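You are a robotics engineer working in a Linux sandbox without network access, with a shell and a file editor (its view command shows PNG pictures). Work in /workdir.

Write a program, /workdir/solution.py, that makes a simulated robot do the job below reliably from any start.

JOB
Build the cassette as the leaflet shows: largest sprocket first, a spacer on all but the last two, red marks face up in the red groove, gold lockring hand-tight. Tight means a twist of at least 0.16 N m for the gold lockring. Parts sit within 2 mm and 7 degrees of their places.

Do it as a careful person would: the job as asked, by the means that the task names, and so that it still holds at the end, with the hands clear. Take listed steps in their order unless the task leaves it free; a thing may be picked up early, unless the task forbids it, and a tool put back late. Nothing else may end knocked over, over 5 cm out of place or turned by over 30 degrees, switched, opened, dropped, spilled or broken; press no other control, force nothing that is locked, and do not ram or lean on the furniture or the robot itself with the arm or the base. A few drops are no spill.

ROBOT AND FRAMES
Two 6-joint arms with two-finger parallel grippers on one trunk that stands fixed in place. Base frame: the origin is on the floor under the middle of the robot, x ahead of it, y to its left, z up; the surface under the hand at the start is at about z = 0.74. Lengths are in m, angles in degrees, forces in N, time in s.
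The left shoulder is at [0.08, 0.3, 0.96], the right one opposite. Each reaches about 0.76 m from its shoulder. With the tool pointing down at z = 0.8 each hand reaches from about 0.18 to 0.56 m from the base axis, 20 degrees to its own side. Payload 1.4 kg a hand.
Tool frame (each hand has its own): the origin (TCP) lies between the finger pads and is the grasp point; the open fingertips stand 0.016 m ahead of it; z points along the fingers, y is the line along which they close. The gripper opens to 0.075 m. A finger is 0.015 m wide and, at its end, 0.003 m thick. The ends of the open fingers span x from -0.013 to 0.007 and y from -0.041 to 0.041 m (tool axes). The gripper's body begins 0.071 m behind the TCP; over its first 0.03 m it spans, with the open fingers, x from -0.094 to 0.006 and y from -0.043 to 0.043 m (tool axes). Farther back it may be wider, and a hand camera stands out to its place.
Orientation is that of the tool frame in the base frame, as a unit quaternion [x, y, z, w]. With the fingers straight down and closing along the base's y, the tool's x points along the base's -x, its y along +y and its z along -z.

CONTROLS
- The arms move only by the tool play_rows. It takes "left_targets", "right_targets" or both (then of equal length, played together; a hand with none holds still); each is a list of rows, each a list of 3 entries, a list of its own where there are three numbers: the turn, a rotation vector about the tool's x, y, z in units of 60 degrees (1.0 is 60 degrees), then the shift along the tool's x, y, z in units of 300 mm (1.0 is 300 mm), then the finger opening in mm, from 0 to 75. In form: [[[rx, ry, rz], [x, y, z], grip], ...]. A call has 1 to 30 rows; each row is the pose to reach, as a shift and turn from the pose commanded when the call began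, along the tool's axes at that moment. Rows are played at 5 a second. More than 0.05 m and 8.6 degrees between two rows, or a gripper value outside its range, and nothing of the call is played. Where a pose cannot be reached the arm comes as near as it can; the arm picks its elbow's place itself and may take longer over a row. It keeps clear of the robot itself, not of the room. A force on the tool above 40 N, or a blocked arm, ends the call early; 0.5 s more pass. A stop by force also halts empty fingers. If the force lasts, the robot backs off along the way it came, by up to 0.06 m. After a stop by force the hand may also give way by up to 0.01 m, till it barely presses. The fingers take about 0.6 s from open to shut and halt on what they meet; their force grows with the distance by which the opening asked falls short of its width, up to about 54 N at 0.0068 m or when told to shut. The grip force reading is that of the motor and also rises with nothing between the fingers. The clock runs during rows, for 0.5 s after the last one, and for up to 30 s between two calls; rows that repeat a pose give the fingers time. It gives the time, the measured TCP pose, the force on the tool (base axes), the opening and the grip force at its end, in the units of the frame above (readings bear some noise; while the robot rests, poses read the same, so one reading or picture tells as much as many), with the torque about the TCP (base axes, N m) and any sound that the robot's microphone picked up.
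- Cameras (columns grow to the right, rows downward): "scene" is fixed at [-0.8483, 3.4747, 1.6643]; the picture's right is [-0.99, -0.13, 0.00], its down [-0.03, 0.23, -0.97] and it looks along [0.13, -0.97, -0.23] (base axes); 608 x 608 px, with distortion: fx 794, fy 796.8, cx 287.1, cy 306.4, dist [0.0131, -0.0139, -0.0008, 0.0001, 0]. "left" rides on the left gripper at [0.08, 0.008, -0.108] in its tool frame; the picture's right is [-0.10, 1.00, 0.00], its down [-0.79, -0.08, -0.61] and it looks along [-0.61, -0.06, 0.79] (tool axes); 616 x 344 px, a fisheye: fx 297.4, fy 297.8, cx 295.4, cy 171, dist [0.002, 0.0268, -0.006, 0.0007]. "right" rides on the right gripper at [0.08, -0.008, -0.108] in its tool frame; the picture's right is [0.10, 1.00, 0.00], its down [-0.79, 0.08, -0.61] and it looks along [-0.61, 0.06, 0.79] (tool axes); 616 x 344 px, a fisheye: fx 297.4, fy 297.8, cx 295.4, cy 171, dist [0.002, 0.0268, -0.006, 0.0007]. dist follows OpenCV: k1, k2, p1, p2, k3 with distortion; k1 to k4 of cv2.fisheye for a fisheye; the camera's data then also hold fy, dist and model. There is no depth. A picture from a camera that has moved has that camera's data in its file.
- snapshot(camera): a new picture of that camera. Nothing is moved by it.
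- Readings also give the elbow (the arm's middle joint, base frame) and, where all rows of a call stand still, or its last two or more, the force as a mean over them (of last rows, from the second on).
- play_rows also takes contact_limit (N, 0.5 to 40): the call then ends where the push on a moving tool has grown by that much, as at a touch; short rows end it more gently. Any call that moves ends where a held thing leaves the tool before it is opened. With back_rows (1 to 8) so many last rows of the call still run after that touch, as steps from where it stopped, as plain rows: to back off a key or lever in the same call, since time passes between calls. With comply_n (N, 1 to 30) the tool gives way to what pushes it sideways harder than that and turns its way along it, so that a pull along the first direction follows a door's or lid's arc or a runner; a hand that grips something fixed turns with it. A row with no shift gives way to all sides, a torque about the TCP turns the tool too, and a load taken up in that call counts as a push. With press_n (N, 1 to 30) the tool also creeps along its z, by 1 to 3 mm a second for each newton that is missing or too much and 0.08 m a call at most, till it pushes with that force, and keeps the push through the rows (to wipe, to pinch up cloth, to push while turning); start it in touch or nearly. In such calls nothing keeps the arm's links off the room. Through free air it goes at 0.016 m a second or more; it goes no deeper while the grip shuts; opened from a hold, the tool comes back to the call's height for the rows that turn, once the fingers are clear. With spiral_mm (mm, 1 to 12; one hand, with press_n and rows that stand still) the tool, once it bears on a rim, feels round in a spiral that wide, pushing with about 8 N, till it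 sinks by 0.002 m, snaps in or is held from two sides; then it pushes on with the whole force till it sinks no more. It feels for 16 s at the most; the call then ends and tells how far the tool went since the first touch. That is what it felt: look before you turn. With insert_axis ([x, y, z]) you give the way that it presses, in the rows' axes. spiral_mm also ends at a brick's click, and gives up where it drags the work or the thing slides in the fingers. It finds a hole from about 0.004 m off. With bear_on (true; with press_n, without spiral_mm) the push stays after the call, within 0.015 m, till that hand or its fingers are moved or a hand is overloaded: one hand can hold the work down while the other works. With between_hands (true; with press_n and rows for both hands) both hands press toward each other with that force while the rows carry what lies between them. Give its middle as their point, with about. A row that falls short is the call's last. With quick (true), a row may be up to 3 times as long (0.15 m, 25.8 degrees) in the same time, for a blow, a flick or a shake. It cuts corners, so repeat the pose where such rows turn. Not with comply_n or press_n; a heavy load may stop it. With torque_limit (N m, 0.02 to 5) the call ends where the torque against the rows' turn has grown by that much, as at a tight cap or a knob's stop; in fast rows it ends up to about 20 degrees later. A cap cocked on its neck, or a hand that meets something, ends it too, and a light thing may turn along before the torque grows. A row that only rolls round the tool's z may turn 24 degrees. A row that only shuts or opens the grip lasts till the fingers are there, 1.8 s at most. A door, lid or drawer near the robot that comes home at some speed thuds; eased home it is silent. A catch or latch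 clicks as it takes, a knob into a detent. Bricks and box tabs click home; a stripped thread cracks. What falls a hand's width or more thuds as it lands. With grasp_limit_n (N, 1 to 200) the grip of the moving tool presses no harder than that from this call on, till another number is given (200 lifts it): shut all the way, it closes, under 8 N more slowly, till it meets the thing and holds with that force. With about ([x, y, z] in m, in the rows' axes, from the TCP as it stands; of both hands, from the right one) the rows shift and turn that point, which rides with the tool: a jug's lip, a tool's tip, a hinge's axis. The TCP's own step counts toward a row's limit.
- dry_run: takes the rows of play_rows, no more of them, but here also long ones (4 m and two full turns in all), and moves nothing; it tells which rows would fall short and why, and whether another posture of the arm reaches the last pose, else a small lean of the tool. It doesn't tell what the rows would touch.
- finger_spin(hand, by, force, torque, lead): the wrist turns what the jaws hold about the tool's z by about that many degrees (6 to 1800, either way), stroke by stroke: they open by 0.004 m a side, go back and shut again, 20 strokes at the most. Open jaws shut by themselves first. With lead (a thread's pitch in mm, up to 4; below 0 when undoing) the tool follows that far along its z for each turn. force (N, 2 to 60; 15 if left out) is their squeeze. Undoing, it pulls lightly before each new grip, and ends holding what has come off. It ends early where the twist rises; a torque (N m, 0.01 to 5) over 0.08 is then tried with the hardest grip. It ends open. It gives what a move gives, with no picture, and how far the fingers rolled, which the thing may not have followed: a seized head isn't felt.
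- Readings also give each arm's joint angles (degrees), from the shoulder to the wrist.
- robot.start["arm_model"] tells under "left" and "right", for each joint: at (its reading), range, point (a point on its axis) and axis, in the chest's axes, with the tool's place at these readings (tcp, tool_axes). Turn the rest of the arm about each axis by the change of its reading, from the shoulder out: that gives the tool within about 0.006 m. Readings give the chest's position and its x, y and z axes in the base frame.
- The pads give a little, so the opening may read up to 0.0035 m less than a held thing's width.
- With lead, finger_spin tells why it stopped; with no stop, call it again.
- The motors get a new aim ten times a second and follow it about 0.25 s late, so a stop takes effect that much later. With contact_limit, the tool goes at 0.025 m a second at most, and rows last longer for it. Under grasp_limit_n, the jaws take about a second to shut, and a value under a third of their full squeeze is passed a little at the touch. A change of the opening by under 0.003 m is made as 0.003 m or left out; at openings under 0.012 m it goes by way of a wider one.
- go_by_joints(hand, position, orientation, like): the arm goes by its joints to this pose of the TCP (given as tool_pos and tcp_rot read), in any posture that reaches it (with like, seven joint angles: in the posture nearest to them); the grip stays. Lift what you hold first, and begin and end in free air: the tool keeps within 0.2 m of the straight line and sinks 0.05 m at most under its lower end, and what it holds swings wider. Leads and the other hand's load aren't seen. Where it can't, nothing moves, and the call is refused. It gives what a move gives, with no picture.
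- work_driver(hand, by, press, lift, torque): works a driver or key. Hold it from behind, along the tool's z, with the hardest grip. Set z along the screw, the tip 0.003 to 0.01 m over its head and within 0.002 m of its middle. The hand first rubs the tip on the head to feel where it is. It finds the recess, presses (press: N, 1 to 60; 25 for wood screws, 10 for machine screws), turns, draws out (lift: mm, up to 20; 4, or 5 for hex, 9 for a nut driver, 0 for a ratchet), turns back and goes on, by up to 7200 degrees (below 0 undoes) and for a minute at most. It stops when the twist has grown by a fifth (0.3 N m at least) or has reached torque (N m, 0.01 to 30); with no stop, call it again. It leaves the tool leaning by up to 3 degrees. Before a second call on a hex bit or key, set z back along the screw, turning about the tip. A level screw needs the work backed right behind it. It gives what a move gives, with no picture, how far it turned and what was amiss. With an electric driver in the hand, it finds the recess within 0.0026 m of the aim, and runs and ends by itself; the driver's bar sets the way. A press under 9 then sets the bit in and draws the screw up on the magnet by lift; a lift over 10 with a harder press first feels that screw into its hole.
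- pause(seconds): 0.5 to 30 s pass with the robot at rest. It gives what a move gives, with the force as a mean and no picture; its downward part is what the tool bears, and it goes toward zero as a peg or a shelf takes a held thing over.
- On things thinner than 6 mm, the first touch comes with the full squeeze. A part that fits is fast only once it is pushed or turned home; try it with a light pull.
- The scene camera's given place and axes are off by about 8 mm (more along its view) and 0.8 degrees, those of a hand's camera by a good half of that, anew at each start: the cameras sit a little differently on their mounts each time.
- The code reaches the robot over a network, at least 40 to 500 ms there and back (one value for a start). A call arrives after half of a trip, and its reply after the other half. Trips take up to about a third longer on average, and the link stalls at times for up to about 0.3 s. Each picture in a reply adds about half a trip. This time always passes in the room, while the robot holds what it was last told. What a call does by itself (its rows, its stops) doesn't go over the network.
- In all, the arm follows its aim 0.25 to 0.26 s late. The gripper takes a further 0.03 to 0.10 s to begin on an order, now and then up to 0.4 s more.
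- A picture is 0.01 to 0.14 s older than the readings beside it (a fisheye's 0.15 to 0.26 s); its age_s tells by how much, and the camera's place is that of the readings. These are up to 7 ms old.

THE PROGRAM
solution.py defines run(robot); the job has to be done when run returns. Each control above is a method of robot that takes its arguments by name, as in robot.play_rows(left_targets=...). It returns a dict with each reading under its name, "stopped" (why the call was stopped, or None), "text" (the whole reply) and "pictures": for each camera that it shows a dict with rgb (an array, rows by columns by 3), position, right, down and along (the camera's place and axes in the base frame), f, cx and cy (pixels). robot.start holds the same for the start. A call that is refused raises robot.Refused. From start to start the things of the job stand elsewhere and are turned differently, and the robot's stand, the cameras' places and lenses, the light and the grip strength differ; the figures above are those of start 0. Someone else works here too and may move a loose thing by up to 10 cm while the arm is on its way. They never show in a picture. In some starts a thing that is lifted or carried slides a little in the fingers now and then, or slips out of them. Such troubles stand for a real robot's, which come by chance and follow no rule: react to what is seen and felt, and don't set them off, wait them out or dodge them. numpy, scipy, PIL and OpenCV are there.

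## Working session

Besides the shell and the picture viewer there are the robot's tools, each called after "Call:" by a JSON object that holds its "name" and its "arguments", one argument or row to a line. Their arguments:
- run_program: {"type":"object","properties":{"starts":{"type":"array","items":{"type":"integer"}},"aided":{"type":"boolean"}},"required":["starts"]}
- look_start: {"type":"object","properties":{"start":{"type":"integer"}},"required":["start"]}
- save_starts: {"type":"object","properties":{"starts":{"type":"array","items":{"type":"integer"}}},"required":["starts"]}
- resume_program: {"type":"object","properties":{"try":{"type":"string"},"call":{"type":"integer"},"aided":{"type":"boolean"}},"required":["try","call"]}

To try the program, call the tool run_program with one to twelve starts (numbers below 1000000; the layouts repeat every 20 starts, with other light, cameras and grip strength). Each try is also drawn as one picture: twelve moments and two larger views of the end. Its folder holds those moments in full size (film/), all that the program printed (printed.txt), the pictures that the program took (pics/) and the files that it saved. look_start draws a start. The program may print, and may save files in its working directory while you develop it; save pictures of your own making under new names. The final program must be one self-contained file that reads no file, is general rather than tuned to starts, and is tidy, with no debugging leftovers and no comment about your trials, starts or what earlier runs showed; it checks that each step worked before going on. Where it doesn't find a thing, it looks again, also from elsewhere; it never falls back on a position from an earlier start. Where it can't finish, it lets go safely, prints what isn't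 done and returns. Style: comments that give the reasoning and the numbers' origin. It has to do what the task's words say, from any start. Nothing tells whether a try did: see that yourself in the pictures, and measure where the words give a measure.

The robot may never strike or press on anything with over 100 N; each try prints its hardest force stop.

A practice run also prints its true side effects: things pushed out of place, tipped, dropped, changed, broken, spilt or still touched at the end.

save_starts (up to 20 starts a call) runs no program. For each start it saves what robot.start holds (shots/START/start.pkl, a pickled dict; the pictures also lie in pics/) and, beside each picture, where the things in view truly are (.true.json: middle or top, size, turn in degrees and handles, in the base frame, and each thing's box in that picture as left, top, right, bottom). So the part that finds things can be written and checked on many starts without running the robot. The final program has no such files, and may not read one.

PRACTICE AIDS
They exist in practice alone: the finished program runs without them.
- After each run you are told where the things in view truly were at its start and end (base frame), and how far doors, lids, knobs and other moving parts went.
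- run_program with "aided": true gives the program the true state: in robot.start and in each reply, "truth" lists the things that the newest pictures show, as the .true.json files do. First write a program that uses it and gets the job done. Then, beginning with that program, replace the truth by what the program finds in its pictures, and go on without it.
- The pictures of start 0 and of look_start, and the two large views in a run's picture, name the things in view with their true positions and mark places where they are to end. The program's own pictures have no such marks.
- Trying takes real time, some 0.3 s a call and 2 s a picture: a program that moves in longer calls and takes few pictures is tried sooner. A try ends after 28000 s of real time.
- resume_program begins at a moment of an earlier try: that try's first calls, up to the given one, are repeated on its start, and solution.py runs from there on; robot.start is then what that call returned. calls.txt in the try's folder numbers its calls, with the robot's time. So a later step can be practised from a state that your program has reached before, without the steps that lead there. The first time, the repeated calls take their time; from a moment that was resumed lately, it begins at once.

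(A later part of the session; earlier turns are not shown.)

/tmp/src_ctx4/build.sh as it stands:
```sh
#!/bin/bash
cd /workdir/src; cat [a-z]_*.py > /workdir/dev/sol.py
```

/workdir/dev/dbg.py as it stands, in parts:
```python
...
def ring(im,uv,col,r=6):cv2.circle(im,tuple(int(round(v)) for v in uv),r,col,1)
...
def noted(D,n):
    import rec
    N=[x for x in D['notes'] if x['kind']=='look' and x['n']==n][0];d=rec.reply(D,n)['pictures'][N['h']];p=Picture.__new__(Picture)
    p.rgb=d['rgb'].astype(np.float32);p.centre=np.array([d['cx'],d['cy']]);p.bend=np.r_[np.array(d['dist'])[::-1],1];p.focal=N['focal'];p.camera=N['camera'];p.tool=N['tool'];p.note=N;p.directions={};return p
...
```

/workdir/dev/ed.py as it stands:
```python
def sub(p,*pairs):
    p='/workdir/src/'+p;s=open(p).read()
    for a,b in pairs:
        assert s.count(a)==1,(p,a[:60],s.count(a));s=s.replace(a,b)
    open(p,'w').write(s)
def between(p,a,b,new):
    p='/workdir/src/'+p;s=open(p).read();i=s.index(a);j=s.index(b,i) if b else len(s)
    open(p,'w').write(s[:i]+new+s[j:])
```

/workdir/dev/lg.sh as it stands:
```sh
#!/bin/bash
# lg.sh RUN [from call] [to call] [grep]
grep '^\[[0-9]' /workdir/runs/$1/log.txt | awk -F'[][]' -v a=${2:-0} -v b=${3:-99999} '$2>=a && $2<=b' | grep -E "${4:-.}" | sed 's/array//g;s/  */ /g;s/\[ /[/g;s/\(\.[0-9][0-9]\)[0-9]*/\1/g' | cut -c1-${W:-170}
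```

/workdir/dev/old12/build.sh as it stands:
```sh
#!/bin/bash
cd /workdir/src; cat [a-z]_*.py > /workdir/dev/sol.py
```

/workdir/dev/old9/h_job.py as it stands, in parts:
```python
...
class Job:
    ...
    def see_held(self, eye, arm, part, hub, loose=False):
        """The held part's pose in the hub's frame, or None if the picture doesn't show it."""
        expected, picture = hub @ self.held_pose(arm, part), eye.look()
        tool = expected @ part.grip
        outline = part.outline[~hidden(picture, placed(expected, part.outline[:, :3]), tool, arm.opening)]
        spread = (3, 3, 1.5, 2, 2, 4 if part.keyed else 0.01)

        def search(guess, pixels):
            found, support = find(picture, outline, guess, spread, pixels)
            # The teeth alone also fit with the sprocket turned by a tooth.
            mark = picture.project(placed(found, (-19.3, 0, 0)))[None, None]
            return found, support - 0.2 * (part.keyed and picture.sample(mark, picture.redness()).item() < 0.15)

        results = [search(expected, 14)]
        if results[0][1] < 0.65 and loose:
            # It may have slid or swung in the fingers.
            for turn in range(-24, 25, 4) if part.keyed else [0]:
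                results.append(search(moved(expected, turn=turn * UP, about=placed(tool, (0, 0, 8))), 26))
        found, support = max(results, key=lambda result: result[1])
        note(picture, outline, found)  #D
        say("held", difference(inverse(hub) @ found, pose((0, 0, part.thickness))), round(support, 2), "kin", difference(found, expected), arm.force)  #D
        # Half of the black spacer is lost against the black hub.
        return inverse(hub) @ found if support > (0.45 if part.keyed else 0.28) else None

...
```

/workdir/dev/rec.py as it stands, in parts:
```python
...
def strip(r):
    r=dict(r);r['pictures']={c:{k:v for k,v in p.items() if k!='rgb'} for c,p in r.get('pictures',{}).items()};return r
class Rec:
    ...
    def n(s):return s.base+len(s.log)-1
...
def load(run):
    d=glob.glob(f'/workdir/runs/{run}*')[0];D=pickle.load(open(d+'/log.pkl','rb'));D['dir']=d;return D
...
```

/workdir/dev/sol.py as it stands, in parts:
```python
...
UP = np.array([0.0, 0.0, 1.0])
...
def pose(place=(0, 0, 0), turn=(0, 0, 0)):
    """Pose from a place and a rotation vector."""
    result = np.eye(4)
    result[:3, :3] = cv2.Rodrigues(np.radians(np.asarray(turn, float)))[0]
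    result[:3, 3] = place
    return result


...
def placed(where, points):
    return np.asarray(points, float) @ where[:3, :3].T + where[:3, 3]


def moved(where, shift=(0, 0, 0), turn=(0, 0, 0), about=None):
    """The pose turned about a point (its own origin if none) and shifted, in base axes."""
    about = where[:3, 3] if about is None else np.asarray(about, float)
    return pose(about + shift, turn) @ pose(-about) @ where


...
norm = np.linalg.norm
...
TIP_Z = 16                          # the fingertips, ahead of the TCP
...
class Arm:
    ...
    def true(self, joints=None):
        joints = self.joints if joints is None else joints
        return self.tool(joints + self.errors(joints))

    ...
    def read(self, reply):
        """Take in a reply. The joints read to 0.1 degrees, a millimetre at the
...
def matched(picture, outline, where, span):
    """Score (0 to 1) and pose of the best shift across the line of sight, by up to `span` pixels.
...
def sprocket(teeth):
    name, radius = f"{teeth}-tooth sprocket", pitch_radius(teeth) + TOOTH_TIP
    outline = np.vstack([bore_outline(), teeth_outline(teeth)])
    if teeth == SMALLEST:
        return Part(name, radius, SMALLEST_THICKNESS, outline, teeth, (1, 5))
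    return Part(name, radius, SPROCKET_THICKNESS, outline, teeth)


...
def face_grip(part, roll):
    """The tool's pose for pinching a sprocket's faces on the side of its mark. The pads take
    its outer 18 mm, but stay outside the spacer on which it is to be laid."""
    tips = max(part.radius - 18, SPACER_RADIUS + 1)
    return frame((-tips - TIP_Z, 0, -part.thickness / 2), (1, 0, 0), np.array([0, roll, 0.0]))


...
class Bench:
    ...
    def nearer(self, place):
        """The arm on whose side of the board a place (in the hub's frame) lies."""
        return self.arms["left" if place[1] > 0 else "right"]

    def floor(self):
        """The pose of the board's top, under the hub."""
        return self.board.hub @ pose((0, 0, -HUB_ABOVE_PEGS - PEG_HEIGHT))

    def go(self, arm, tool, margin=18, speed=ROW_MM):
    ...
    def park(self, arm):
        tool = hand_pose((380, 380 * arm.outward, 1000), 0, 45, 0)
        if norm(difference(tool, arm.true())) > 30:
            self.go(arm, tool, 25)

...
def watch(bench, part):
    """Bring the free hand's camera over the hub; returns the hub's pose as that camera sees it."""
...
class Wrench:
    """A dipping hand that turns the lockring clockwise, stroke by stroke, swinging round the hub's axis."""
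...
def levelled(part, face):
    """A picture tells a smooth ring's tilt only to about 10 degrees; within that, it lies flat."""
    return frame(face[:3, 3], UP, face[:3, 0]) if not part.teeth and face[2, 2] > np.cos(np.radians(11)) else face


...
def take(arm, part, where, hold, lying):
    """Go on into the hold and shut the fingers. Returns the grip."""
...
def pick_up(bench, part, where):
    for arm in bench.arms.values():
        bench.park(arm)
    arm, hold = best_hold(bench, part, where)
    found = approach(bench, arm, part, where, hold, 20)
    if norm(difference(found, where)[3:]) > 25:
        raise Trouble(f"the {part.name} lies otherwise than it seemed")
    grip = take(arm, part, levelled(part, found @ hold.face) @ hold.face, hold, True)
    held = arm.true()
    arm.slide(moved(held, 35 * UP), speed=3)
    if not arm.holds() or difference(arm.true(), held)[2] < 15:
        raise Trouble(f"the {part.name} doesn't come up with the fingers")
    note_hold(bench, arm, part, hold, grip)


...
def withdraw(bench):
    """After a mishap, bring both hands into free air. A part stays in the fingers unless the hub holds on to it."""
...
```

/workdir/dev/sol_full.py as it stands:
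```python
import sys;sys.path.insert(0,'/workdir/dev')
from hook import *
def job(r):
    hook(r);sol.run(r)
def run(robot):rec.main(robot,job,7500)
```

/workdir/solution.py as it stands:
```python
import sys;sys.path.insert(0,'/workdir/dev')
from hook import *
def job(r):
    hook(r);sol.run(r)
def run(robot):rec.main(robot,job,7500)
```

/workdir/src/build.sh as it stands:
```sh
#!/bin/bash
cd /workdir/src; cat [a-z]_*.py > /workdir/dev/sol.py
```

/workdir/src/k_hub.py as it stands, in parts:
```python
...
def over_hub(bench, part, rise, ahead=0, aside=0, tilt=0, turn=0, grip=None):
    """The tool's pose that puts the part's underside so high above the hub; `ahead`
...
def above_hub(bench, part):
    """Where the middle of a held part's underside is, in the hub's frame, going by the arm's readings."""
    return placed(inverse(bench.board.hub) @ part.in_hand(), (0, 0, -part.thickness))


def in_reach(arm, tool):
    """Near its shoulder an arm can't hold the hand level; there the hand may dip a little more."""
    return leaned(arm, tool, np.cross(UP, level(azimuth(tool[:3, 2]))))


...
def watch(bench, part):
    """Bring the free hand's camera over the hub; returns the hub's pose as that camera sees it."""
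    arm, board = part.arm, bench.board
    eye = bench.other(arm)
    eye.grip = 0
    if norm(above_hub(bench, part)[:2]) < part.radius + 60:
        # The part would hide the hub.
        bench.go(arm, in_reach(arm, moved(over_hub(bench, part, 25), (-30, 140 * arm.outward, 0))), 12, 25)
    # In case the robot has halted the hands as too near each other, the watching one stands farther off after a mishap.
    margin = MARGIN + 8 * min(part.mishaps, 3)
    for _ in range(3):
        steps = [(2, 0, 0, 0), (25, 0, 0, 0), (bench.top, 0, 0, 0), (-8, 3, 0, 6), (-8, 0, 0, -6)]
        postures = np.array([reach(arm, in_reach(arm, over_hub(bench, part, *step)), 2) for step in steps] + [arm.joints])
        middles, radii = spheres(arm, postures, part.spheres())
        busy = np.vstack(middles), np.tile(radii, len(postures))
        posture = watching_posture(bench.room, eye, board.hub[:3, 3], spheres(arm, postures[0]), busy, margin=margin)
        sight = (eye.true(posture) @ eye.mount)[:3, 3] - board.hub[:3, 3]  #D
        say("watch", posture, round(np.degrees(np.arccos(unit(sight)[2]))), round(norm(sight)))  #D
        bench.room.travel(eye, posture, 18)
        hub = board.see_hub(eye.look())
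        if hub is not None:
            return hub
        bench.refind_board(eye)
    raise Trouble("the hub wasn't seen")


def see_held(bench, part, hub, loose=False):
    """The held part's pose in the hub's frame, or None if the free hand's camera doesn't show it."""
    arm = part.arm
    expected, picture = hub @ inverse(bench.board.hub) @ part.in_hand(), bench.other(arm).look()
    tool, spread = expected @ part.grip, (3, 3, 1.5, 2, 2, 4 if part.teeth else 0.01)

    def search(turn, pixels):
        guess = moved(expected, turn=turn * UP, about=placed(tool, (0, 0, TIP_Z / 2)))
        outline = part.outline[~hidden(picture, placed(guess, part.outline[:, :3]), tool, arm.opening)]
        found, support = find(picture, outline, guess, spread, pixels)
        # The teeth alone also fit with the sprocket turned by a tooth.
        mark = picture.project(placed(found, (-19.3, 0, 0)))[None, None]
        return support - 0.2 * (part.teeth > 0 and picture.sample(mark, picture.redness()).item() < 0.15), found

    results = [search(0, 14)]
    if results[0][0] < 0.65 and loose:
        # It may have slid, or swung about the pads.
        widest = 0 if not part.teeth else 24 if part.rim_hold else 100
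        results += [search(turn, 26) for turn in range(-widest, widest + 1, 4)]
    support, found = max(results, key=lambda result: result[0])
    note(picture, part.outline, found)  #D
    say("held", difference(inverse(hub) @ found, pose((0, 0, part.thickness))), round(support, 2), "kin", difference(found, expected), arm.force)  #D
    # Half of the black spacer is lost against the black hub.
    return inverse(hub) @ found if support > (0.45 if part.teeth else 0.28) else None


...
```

```bash
cd /workdir; PYTHONPATH=/workdir/dev python - <<'E'
from ed import *
sub('k_hub.py',
('''    """Bring the free hand's camera over the hub; returns the hub's pose as that camera sees it."""''',
'''    """Bring the part beside the hub and the free hand's camera over it; returns the hub's pose as that camera sees it."""'''),
("""    if norm(above_hub(bench, part)[:2]) < part.radius + 60:
        # The part would hide the hub.
        bench.go(arm, in_reach(arm, moved(over_hub(bench, part, 25), (-30, 140 * arm.outward, 0))), 12, 25)
""","""    bench.park(eye)
    bench.go(arm, in_reach(arm, moved(over_hub(bench, part, 25), (-15, (part.radius + 65) * arm.outward, 0))), 12, 25)
"""))
E
src/build.sh;  for L in B D; do (timeout 280 python dev/fake2.py $L; grep -E "heading|TROUBLE|tight|route|watch" /tmp/log.txt | sed 's/  */ /g; s/watch \[[^]]*\]/watch/' | cut -c1-110 | awk '{print}' | tr '\n' ';'); echo; done; W=130 dev/lg.sh 031_start82 0 9999 "held|TROUBLE" | head -12
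```

```text
The cassette is built and its lockring is tight.
calls 559 real 25 cpu 25
[28] route 2 195 193 [ 44.84 258.11 999. ];[31] route 2 81 76 [ 36.08 158.51 999. ];[51] route 2 194 193 [ 39.86 247.5 999. ];[54] route 2 86 76 [ 36.08 184.03 999. ];[78] route 3 311 276 [ 13.81 255.42 9.99];[81] watch 3 169;[83] route 2 54 38 [12.13 21.24 11.49];[94] heading -20 left [-155. 122. -153.5];[104] watch 20 146;[125] route 3 300 270 [ 12.37 321.78 5.34];[128] watch 1 164;[130] route 2 39 38 [12.55 28.11 13.38];[141] heading 20 right [-155. -122. -153.5];[151] watch 14 173;[172] route 3 263 251 [ 15. 343.44 0.48];[174] watch 3 152;[176] route 2 52 34 [13.41 23.65 15.86];[187] heading -10 left [ -80. 122. -153.5];[196] route 2 57 53 [ 26.58 395.94 32. ];[197] watch 20 149;[218] route 3 261 247 [ 22.59 315.06 7.45];[221] watch 0 154;[223] route 2 47 34 [14.97 21.88 9.09];[234] heading 20 right [ -80. -122. -153.5];[234] route 2 96 95 [ 16. 96.01 999. ];[243] route 2 54 50 [ 29.72 356.92 32.01];[244] watch 10 182;[265] route 2 246 240 [ 13.98 339.93 8.1 ];[268] watch 1 153;[281] heading -65 left [ -5. 122. -153.5];[281] route 2 154 117 [ 19.74 62.44 999. ];[290] route 2 59 56 [ 12.27 395.94 20.58];[291] watch 21 153;[311] route 2 241 239 [ 14.81 314.96 0.54];[313] watch 0 152;[326] heading 80 right [ -5. -122. -153.5];[326] route 4 151 123 [ 22.85 58.32 999. ];[335] route 2 77 74 [ 35.03 356.92 21.67];[336] watch 12 179;[357] route 2 242 235 [ 14.71 333.29 0.02];[360] watch 0 145;[374] route 2 94 92 [ 17.99 209.72 999. ];[382] route 2 72 58 [ 12.94 305.85 15.01];[383] watch 21 148;[396] heading 20 right [-145. -42. -151.];[397] route 3 176 158 [ 11.38 165.24 999. ];[405] route 2 151 149 [ 25.42 308.44 14.99];[406] watch 14 193;[556] tight True 1840;
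The cassette is built and its lockring is tight.
calls 553 real 26 cpu 27
[28] route 2 195 193 [ 44.84 258.11 999. ];[31] route 2 81 76 [ 36.08 158.51 999. ];[51] route 2 194 193 [ 39.86 247.5 999. ];[54] route 2 86 76 [ 36.08 184.03 999. ];[78] route 3 321 276 [ 16.58 183.97 9.98];[81] watch 1 174;[83] route 2 51 40 [12.01 24.15 11.29];[94] heading -20 left [-155. 122. -153.5];[104] watch 20 147;[116] route 2 72 68 [ 17.02 90.92 999. ];[124] route 3 287 266 [ 22.3 363.82 0.18];[126] watch 2 172;[128] route 2 40 36 [15.51 21.29 18.51];[138] heading 20 right [-155. -122. -153.5];[148] watch 13 180;[168] route 2 261 254 [ 13.79 302.78 10. ];[170] watch 0 150;[172] route 2 38 36 [15.83 24.5 10.33];[183] heading -10 left [ -80. 122. -153.5];[192] route 2 54 52 [ 13.49 343.49 32.01];[193] watch 20 158;[213] route 3 247 243 [ 21.67 359.6 2.19];[215] watch 1 146;[217] route 2 40 32 [13.39 27.13 21.18];[228] heading 20 right [ -80. -122. -153.5];[228] route 2 109 96 [ 19.14 115.45 999. ];[237] route 2 53 51 [ 14.24 405.65 32. ];[238] watch 11 182;[258] route 2 244 242 [ 15.51 299.41 9.85];[261] watch 0 147;[274] heading -65 left [ -5. 122. -153.5];[274] route 3 159 110 [ 20.14 52.28 999. ];[283] route 2 57 55 [ 18.97 347.27 32.01];[284] watch 20 153;[305] route 2 239 233 [ 12.49 353.9 8. ];[307] watch 1 148;[320] heading 80 right [ -5. -122. -153.5];[320] route 3 156 133 [ 17. 55.43 999. ];[329] route 2 90 78 [ 22.11 405.65 32. ];[330] watch 13 174;[351] route 2 241 240 [ 16.74 293.1 0.02];[354] watch 0 145;[368] route 2 94 92 [ 22. 171.71 999. ];[376] route 2 72 54 [ 24.15 282.89 15.01];[377] watch 22 153;[390] heading 20 right [-145. -42. -151.];[391] route 4 176 166 [ 12.16 270.38 999. ];[399] route 2 173 170 [ 21.08 353.15 15.01];[400] watch 21 168;[550] tight True 2081;
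[130] held [10.29 0.62 6.88 -0.77 1.46 11.36] 0.22 kin [10.12 0.7 0.27 -1.22 1.16 11.25] [-0.6 1.1 -0.3]
[130] TROUBLE the 32-tooth sprocket isn't seen in the fingers ('TRUE', [520.0, -32.0, 919.0], 91.0, 5)
[141] TROUBLE the right hand was stopped on its way: the other arm is too near ('TRUE', [519.0, -32.0, 932.0], 91.0, 6)
[153] TROUBLE the right hand was stopped on its way: the other arm is too near ('TRUE', [519.0, -33.0, 932.0], 91.0, 6)
[158] STOPPED stopped in row 5 (left hand): the held thing left the tool; the commanded pose is now the measured one time: 362.9
[174] TROUBLE the 32-tooth sprocket isn't in the fingers ('TRUE', [523.0, 105.0, 764.0], -99.0, 171)
[205] held [2.91 2.23 6.61 -1.84 -0.97 0.38] 0.96 kin [3.38 1.68 0.34 -1.54 -1.01 0.37] [-0.3 -1. -0.3]
[208] held [-0.69 2.16 1.66 2.16 -2.09 -0.02] 0.97 kin [0.22 -0.68 1.43 -0.11 -0.39 -0.06] [-0.5 0.6 1.6]
[211] held [-1.36 2.65 10.56 -0.01 0.12 0.49] 0.98 kin [-0.92 2.29 0.01 -0.05 0.05 0.35] [-0.3 -1.6 -0.6]
[214] held [-0.08 -0.07 -9.78 1.15 -0.2 1.6 ] 0.96 kin [1.43 0.03 1.05 0.1 0.27 2.15] [1.9 0.1 -0.2]
[223] TROUBLE the left hand came down on something None
[271] TROUBLE the left hand came down on something None
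```

```bash
cd /workdir; PYTHONPATH=/workdir/dev python - <<'E'
from ed import *
sub('k_hub.py',
("""    def search(turn, pixels):
        guess = moved(expected, turn=turn * UP, about=placed(tool, (0, 0, TIP_Z / 2)))
""","""    def search(guess, pixels):
"""),
("results = [search(0, 14)]","results = [search(expected, 14)]"),
("""        results += [search(turn, 26) for turn in range(-widest, widest + 1, 4)]
""","""        swung = [moved(expected, turn=turn * UP, about=placed(tool, (0, 0, TIP_Z / 2))) for turn in range(-widest, widest + 1, 2)]
        starts = sorted((matched(picture, part.outline, guess, 20 + int(part.radius / 3)) for guess in swung), key=lambda start: -start[0])
        results += [search(start, 3) for _, start in starts[:16]]
"""))
E
src/build.sh; cat > /tmp/h.py <<'E'
import sys,re,time;sys.path[:0]=['/workdir','/workdir/dev']
from dbg import *;import rec,sol,glob
from types import SimpleNamespace as NS
np.set_printoptions(suppress=True,linewidth=220,precision=1)
def test(run,n,teeth,roll):
    D=rec.load(run);F={x['pic']:x for x in D['notes'] if x['kind']=='fit'}[n]
    line=[l for l in open(D['dir']+'/log.txt') if l.startswith(f'[{n}] held')][0];kin=np.array(re.search(r'kin \[([^]]*)\]',line).group(1).split(),float)
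    exp=moved(F['where'],-kin[:3],-kin[3:]);p=noted(D,n);part=sprocket(teeth);part.grip=face_grip(part,roll)
    part.arm=NS(true=lambda:exp@part.grip,opening=1.,force=0);hub=pose(exp[:3,3])
    b=NS(board=NS(hub=hub),other=lambda a:NS(look=lambda:p));sol.say=lambda *a:print(*a);t=time.time()
    r=see_held(b,part,hub,True);print(run,n,line[:90].strip(),time.time()-t)
test('031_start82',130,32,1)
for run in glob.glob('/workdir/runs/025*')+glob.glob('/workdir/runs/030*'):
    L=[l for l in open(run+'/log.txt') if ' held [' in l][:1]
    for l in L:
        k=np.array(re.search(r'kin \[([^]]*)\]',l).group(1).split(),float)
        if abs(k[5])>8 or norm(k[:2])>7: test(run.split('/')[-1],int(l[1:l.index(']')]),32,1)
E
timeout 200 python /tmp/h.py
```

```text
held [13.3 -2.6 -8.2  1.8  4.9  0.1] 0.98 kin [13.3 -2.6 -6.4  2.2  5.2  1.2] 0
031_start82 130 [130] held [10.29  0.62  6.88 -0.77  1.46 11.36] 0.22 kin [10.12  0.7   0.27 -1.22  1.16 1 0.7591845989227295
held [ 6.6  7.1 -4.2 -0.3  0.1  4.2] 0.97 kin [ 6.6  7.1 -2.4 -0.5 -0.6  1.9] 0
025_start53 88 [88] held [ 6.97  7.07  2.1   0.08 -0.19  1.7 ] 0.97 kin [ 6.65  7.06 -2.43 -0.52 -0.64  1 0.8944516181945801
held [10.6 -2.6 -3.3  1.5  0.5 -1.2] 0.98 kin [10.6 -2.6 -1.5  1.7  0.4 -0.8] 0
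025_start46 129 [129] held [ 9.79 -1.56  4.85  1.71  0.73 -0.69] 0.98 kin [10.55 -2.63 -1.54  1.69  0.43 - 0.7707343101501465
```

```bash
cd /workdir; PYTHONPATH=/workdir/dev python - <<'E'
from ed import *
sub('l_rescue.py',
("""    grip = take(arm, part, levelled(part, found @ hold.face) @ hold.face, hold, True)
""","""    face = levelled(part, found @ hold.face)
    excess = face[2, 3] - bench.floor()[2, 3] - part.thickness
    if part.name == "spacer" and face[2, 2] > 0.999 and excess < 12:
        # The height of the board is known better than a picture tells the distance of so small a ring.
        sight = face[:3, 3] - (arm.true() @ arm.mount)[:3, 3]
        face = moved(face, -sight * excess / sight[2])
    grip = take(arm, part, face @ hold.face, hold, True)
"""))
E
src/build.sh; cat > src/final.sh <<'E'
#!/bin/bash
# builds the self-contained file from dev/sol.py
cd /workdir/src; ./build.sh; (cat head.txt; grep -v '#D$' /workdir/dev/sol.py) > /workdir/dev/final.py
E
chmod +x src/final.sh; cat > src/head.txt <<'E'
"""Build a bicycle cassette on its hub with two soft-jointed arms and their hand cameras.

1. Survey: both cameras picture the parts board from many postures. One adjustment gives
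   the places of the hub, the pegs and the racks, and the errors of the arms' readings.
2. If the racks are out of reach, both hands draw the loose board nearer.
3. Each part is looked at, picked, and brought over the hub. The free hand's camera measures
   it there, checks that it has entered, and checks that it lies on the stack.
4. The lockring is screwed down stroke by stroke and tightened by the torque reading.
5. The board is pushed back and the hands withdraw.

A part that slips is searched for, picked up, and passed between the hands till the grip serves again.
"""
E
src/final.sh; grep -n "say(\|note(\|state(\|DEV" dev/final.py; python -c "
import ast,sys
s=open('/workdir/dev/final.py').read();t=ast.parse(s);print(len(s.splitlines()))
import builtins
defined={n.id for n in ast.walk(t) if isinstance(n,ast.Name) and isinstance(n.ctx,ast.Store)}|{n.name for n in ast.walk(t) if isinstance(n,(ast.FunctionDef,ast.ClassDef))}|{a.arg for n in ast.walk(t) if isinstance(n,ast.arguments) for a in n.args+n.kwonlyargs+[x for x in(n.vararg,n.kwarg) if x]}|{(a.asname or a.name).split('.')[0] for n in ast.walk(t) if isinstance(n,(ast.Import,ast.ImportFrom)) for a in n.names}|{n.name for n in ast.walk(t) if isinstance(n,ast.ExceptHandler)}
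used={n.id for n in ast.walk(t) if isinstance(n,ast.Name) and isinstance(n.ctx,ast.Load)}
print('undefined',used-defined-set(dir(builtins)));attrs={n.attr for n in ast.walk(t) if isinstance(n,ast.Attribute)}
print('unused',defined-used-attrs)
"; cat dev/hook.py; cat dev/fake5.py | head -50
```

```text
2452
undefined set()
unused {None, '__init__', 'run', 'least_squares', '_'}
import sys;sys.path.insert(0,'/workdir/dev')
import rec,sol
from sol import *
def hook(r):
    sol.DEV['r']=r;plain=sol.Arm.look
    def look(a):
        p=plain(a);p.n=r.n;r.note('look',h=a.side,tag=sys._getframe(1).f_code.co_name,q=a.joints.copy(),cmd=a.command.copy(),opening=a.opening,camera=p.camera.copy(),tool=p.tool.copy(),focal=p.focal);return p
    sol.Arm.look=look
    sol.DEV['freeze']=lambda obj,tag:rec.freeze(r,obj,tag)
"""offline geometry test of pick_up / hand_over: fake5.py LAYOUT seed count [teeth list]"""
import sys,os,time;sys.path[:0]=['/workdir','/workdir/dev']
from fake import *;import sol
from dbg import LAY,RACK
np.set_printoptions(suppress=True,linewidth=220,precision=2)
L=sys.argv[1];H=np.r_[LAY[L],0.];H[0]=502;rng=np.random.default_rng(int(sys.argv[2]));V=os.environ.get('V')
def init(s,A=None,P=None):
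    s.hub=pose(H+(0,0,919));s.marks={t:np.array([x,y,z+20.7-919]) for t,(x,y,z) in RACK.items()};s.lockring=np.array([-145,-42,768-919.]);s.triangle=np.array([-40,0,-151.])
    s.pegs=[np.array([x,y,-153.5]) for x,y in[(x,y) for x in(-155,-80,-5) for y in(122,-122)]+[(-145,42)]]
sol.Board.__init__=init;sol.Board.see_hub=lambda s,p:s.hub
sol.sighted=lambda b,p,part,f,*a:(1.,f);sol.with_mark=lambda p,part,f:None
ap=sol.approach
def ap2(b,a,part,w,h,span):
    a.grip=h.opening;b.go(a,w@h.steps[0],12);Wd[a.side]=h.width
    if h.face[2,2]>0:part.marked=True
    return w
sol.approach=ap2
if V:sol.say=print
Wd=dict(left=0,right=0)
for it in range(int(sys.argv[3])):
    F=Fake(13);rep=F.rep
    def rep2(F=F,rep=rep):
        r=rep()
        for h in F.g:r[h+'_opening']=max(F.g[h],Wd[h])/1000;r[h+'_finger_force']=30*(Wd[h]>F.g[h])
        return r
    F.rep=rep2;Wd.update(left=0,right=0)
    b=sol.Bench(F);b.board=sol.Board();b.leaflet=b.board.hub@pose(LEAFLET_FOOT,(0,29,0))
    t=int(rng.choice(eval(sys.argv[4]) if len(sys.argv)>4 else RACKED+(12,)));part=sprocket(t) if t>1 else (spacer,lockring)[t]()
    b.racked={n for n in RACKED if n<t};b.top=-35+4.8*len([n for n in RACKED if n>t]);b.furnish()
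    for a in b.arms.values():a.slide(moved(a.true(),(-40,0,90)),speed=30);b.park(a)
    for _ in range(1000):
        tilt=rng.choice([0,0,0,8,15,25,45]) if t>12 else 0;down=rng.random()<.5 and t!=0
        w=b.floor()@pose(np.r_[rng.uniform((-170,-290),(70,290)),1.8+part.radius*np.sin(np.radians(tilt))],tilt*level(rng.uniform(0,360)))@pose(turn=rng.uniform(0,360)*UP)
        if t==1:w=moved(w,3*UP if down else 10*UP)
        if t==12:w=moved(w,3*UP)
        pts=placed(w,np.vstack([r*level(np.arange(0,360,10)) for r in np.arange(0,part.radius+4,4)]));bx=b.room.boxes.pop('board');g=b.room.from_boxes((pts,np.zeros(len(pts))));b.room.boxes['board']=bx
        if g>.01:break
    if down:w=w@part.flip;part.marked=not part.teeth
    t0=time.time();log=[]
    try:
        pick_up(b,part,w);log.append(f'{part.arm.side[0]} {time.time()-t0:.0f}s')
        for _ in range(4):
            if not part.ready:hand_over(b,part);log.append(f'{part.arm.side[0]} {time.time()-t0:.0f}s')
        if part.ready:
            watch(b,part,28);b.go(part.arm,over_hub(b,part,25),12);log.append(f'ok {azimuth(part.grip[:3,2]):.0f} {norm(difference(part.grip,usual_grip(b,part.arm,part))[3:]):.0f}')
        if it%4==0:set_down(b,part);log.append('down')
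    except Trouble as e:
        log.append('TROUBLE '+str(e))
        if 'no hand' in str(e):
            print('  normal',w[:3,2]*np.sign(w[2,2]));R=[]
```

```bash
cd /workdir; sed -i '/^from scipy.optimize import least_squares$/d' src/a_base.py; grep -n least_squares dev/*.py | grep -v "^dev/final\|^dev/sol.py" | head -3; src/final.sh; python - <<'E'
s=open('/workdir/dev/fake5.py').read()
s=s.replace("np.zeros(len(pts))));","np.zeros(len(pts)))).min();").replace("watch(b,part,28);b.go(part.arm,over_hub(b,part,25),12)","watch(b,part);b.go(part.arm,in_reach(part.arm,over_hub(b,part,25)),12)")
s=s[:s.index("        if 'no hand' in str(e):")]+"    print(t,'down' if down else 'up',tilt,np.round(w[:2,3]-H[:2]),log,flush=True)\n"
open('/workdir/dev/fake5.py','w').write(s)
E
(timeout 280 python dev/fake5.py D 1 16 > /tmp/a.txt 2>&1 & timeout 280 python dev/fake5.py B 2 16 > /tmp/b.txt 2>&1; wait); cat /tmp/a.txt /tmp/b.txt
```

```text
dev/cal1.py:38:    return least_squares(f,np.zeros(30),loss='cauchy',f_scale=2).x
dev/fing.py:3:from scipy.optimize import least_squares
dev/fing.py:44:    z=np.r_[V.ravel(),tipd,np.concatenate([c['x'] for c in C])];S=least_squares(res,z,max_nfev=4);z=S.x;V=z[:12].reshape(4,3);tipd=z[12]
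21 down 25 [  19. -115.] ['r 4s', 'l 6s', 'r 7s', 'ok 60 180', 'down']
21 up 45 [ -12. -148.] ['r 4s', 'l 5s', 'ok 0 180']
14 down 45 [  27. -195.] ['r 3s', 'l 4s', 'ok -15 15']
14 up 0 [-18. 180.] ['l 4s', 'r 6s', 'ok 60 180']
21 up 45 [-112. -141.] ['l 2s', 'r 3s', 'ok 0 0', 'down']
28 up 15 [61. 85.] ['l 4s', 'r 6s', 'ok -0 0']
24 down 45 [   0. -112.] ['TROUBLE the 24-tooth sprocket lies where no hand can take it']
16 down 25 [  50. -199.] ['r 4s', 'l 5s', 'ok -0 0']
18 down 0 [  61. -137.] ['r 4s', 'l 5s', 'ok 0 0', 'down']
21 down 25 [  42. -170.] ['r 4s', 'l 5s', 'ok 0 0']
18 up 45 [-127.  187.] ['l 2s', 'r 3s', 'ok 60 180']
12 down 0 [-119. -188.] ['r 3s', 'l 4s', 'ok 0 30']
18 up 8 [  53. -155.] ['r 4s', 'l 6s', 'ok 15 180', 'down']
18 down 45 [ 33. 123.] ['l 2s', 'r 3s', 'ok 0 0']
12 up 0 [-131.  187.] ['r 3s', 'ok -30 60']
14 down 45 [ 37. -97.] ['r 2s', 'l 3s', 'ok -0 0']
14 down 45 [-125.  -91.] ['l 2s', 'r 3s', 'ok 0 0', 'down']
16 up 25 [ -72. -176.] ['r 3s', 'l 5s', 'ok -0 0']
18 up 0 [  63. -135.] ['r 5s', 'l 6s', 'ok 15 180']
21 up 25 [  67. -148.] ['r 4s', 'l 6s', 'ok 15 180']
12 down 0 [-132. -186.] ['r 2s', 'l 3s', 'ok -30 0', 'down']
24 down 45 [  41. -173.] ['r 4s', 'l 5s', 'ok 0 0']
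21 down 15 [  45. -172.] ['r 3s', 'l 4s', 'ok 0 0']
14 up 45 [-46. -72.] ['r 2s', 'l 4s', 'ok 15 180']
32 up 45 [ 54. 250.] ['l 2s', 'r 6s', 'ok -15 180', 'down']
18 up 25 [65. 84.] ['l 4s', 'r 5s', 'ok -15 180']
16 down 45 [-108.   75.] ['r 2s', 'l 4s', 'r 4s', 'ok 0 0']
12 down 0 [ -1. 282.] ['l 2s', 'r 4s', 'ok 30 0']
28 up 45 [  67. -120.] ['r 2s', 'l 4s', 'ok -0 0', 'down']
24 down 25 [-60. 169.] ['l 2s', 'r 4s', 'ok 0 0']
21 down 15 [  38. -158.] ['r 4s', 'l 5s', 'ok -0 0']
21 down 0 [  67. -116.] ['r 5s', 'l 6s', 'ok 0 0']
```

```bash
cd /workdir; cp dev/sol_full.py solution.py
```

```text
(no output)
```

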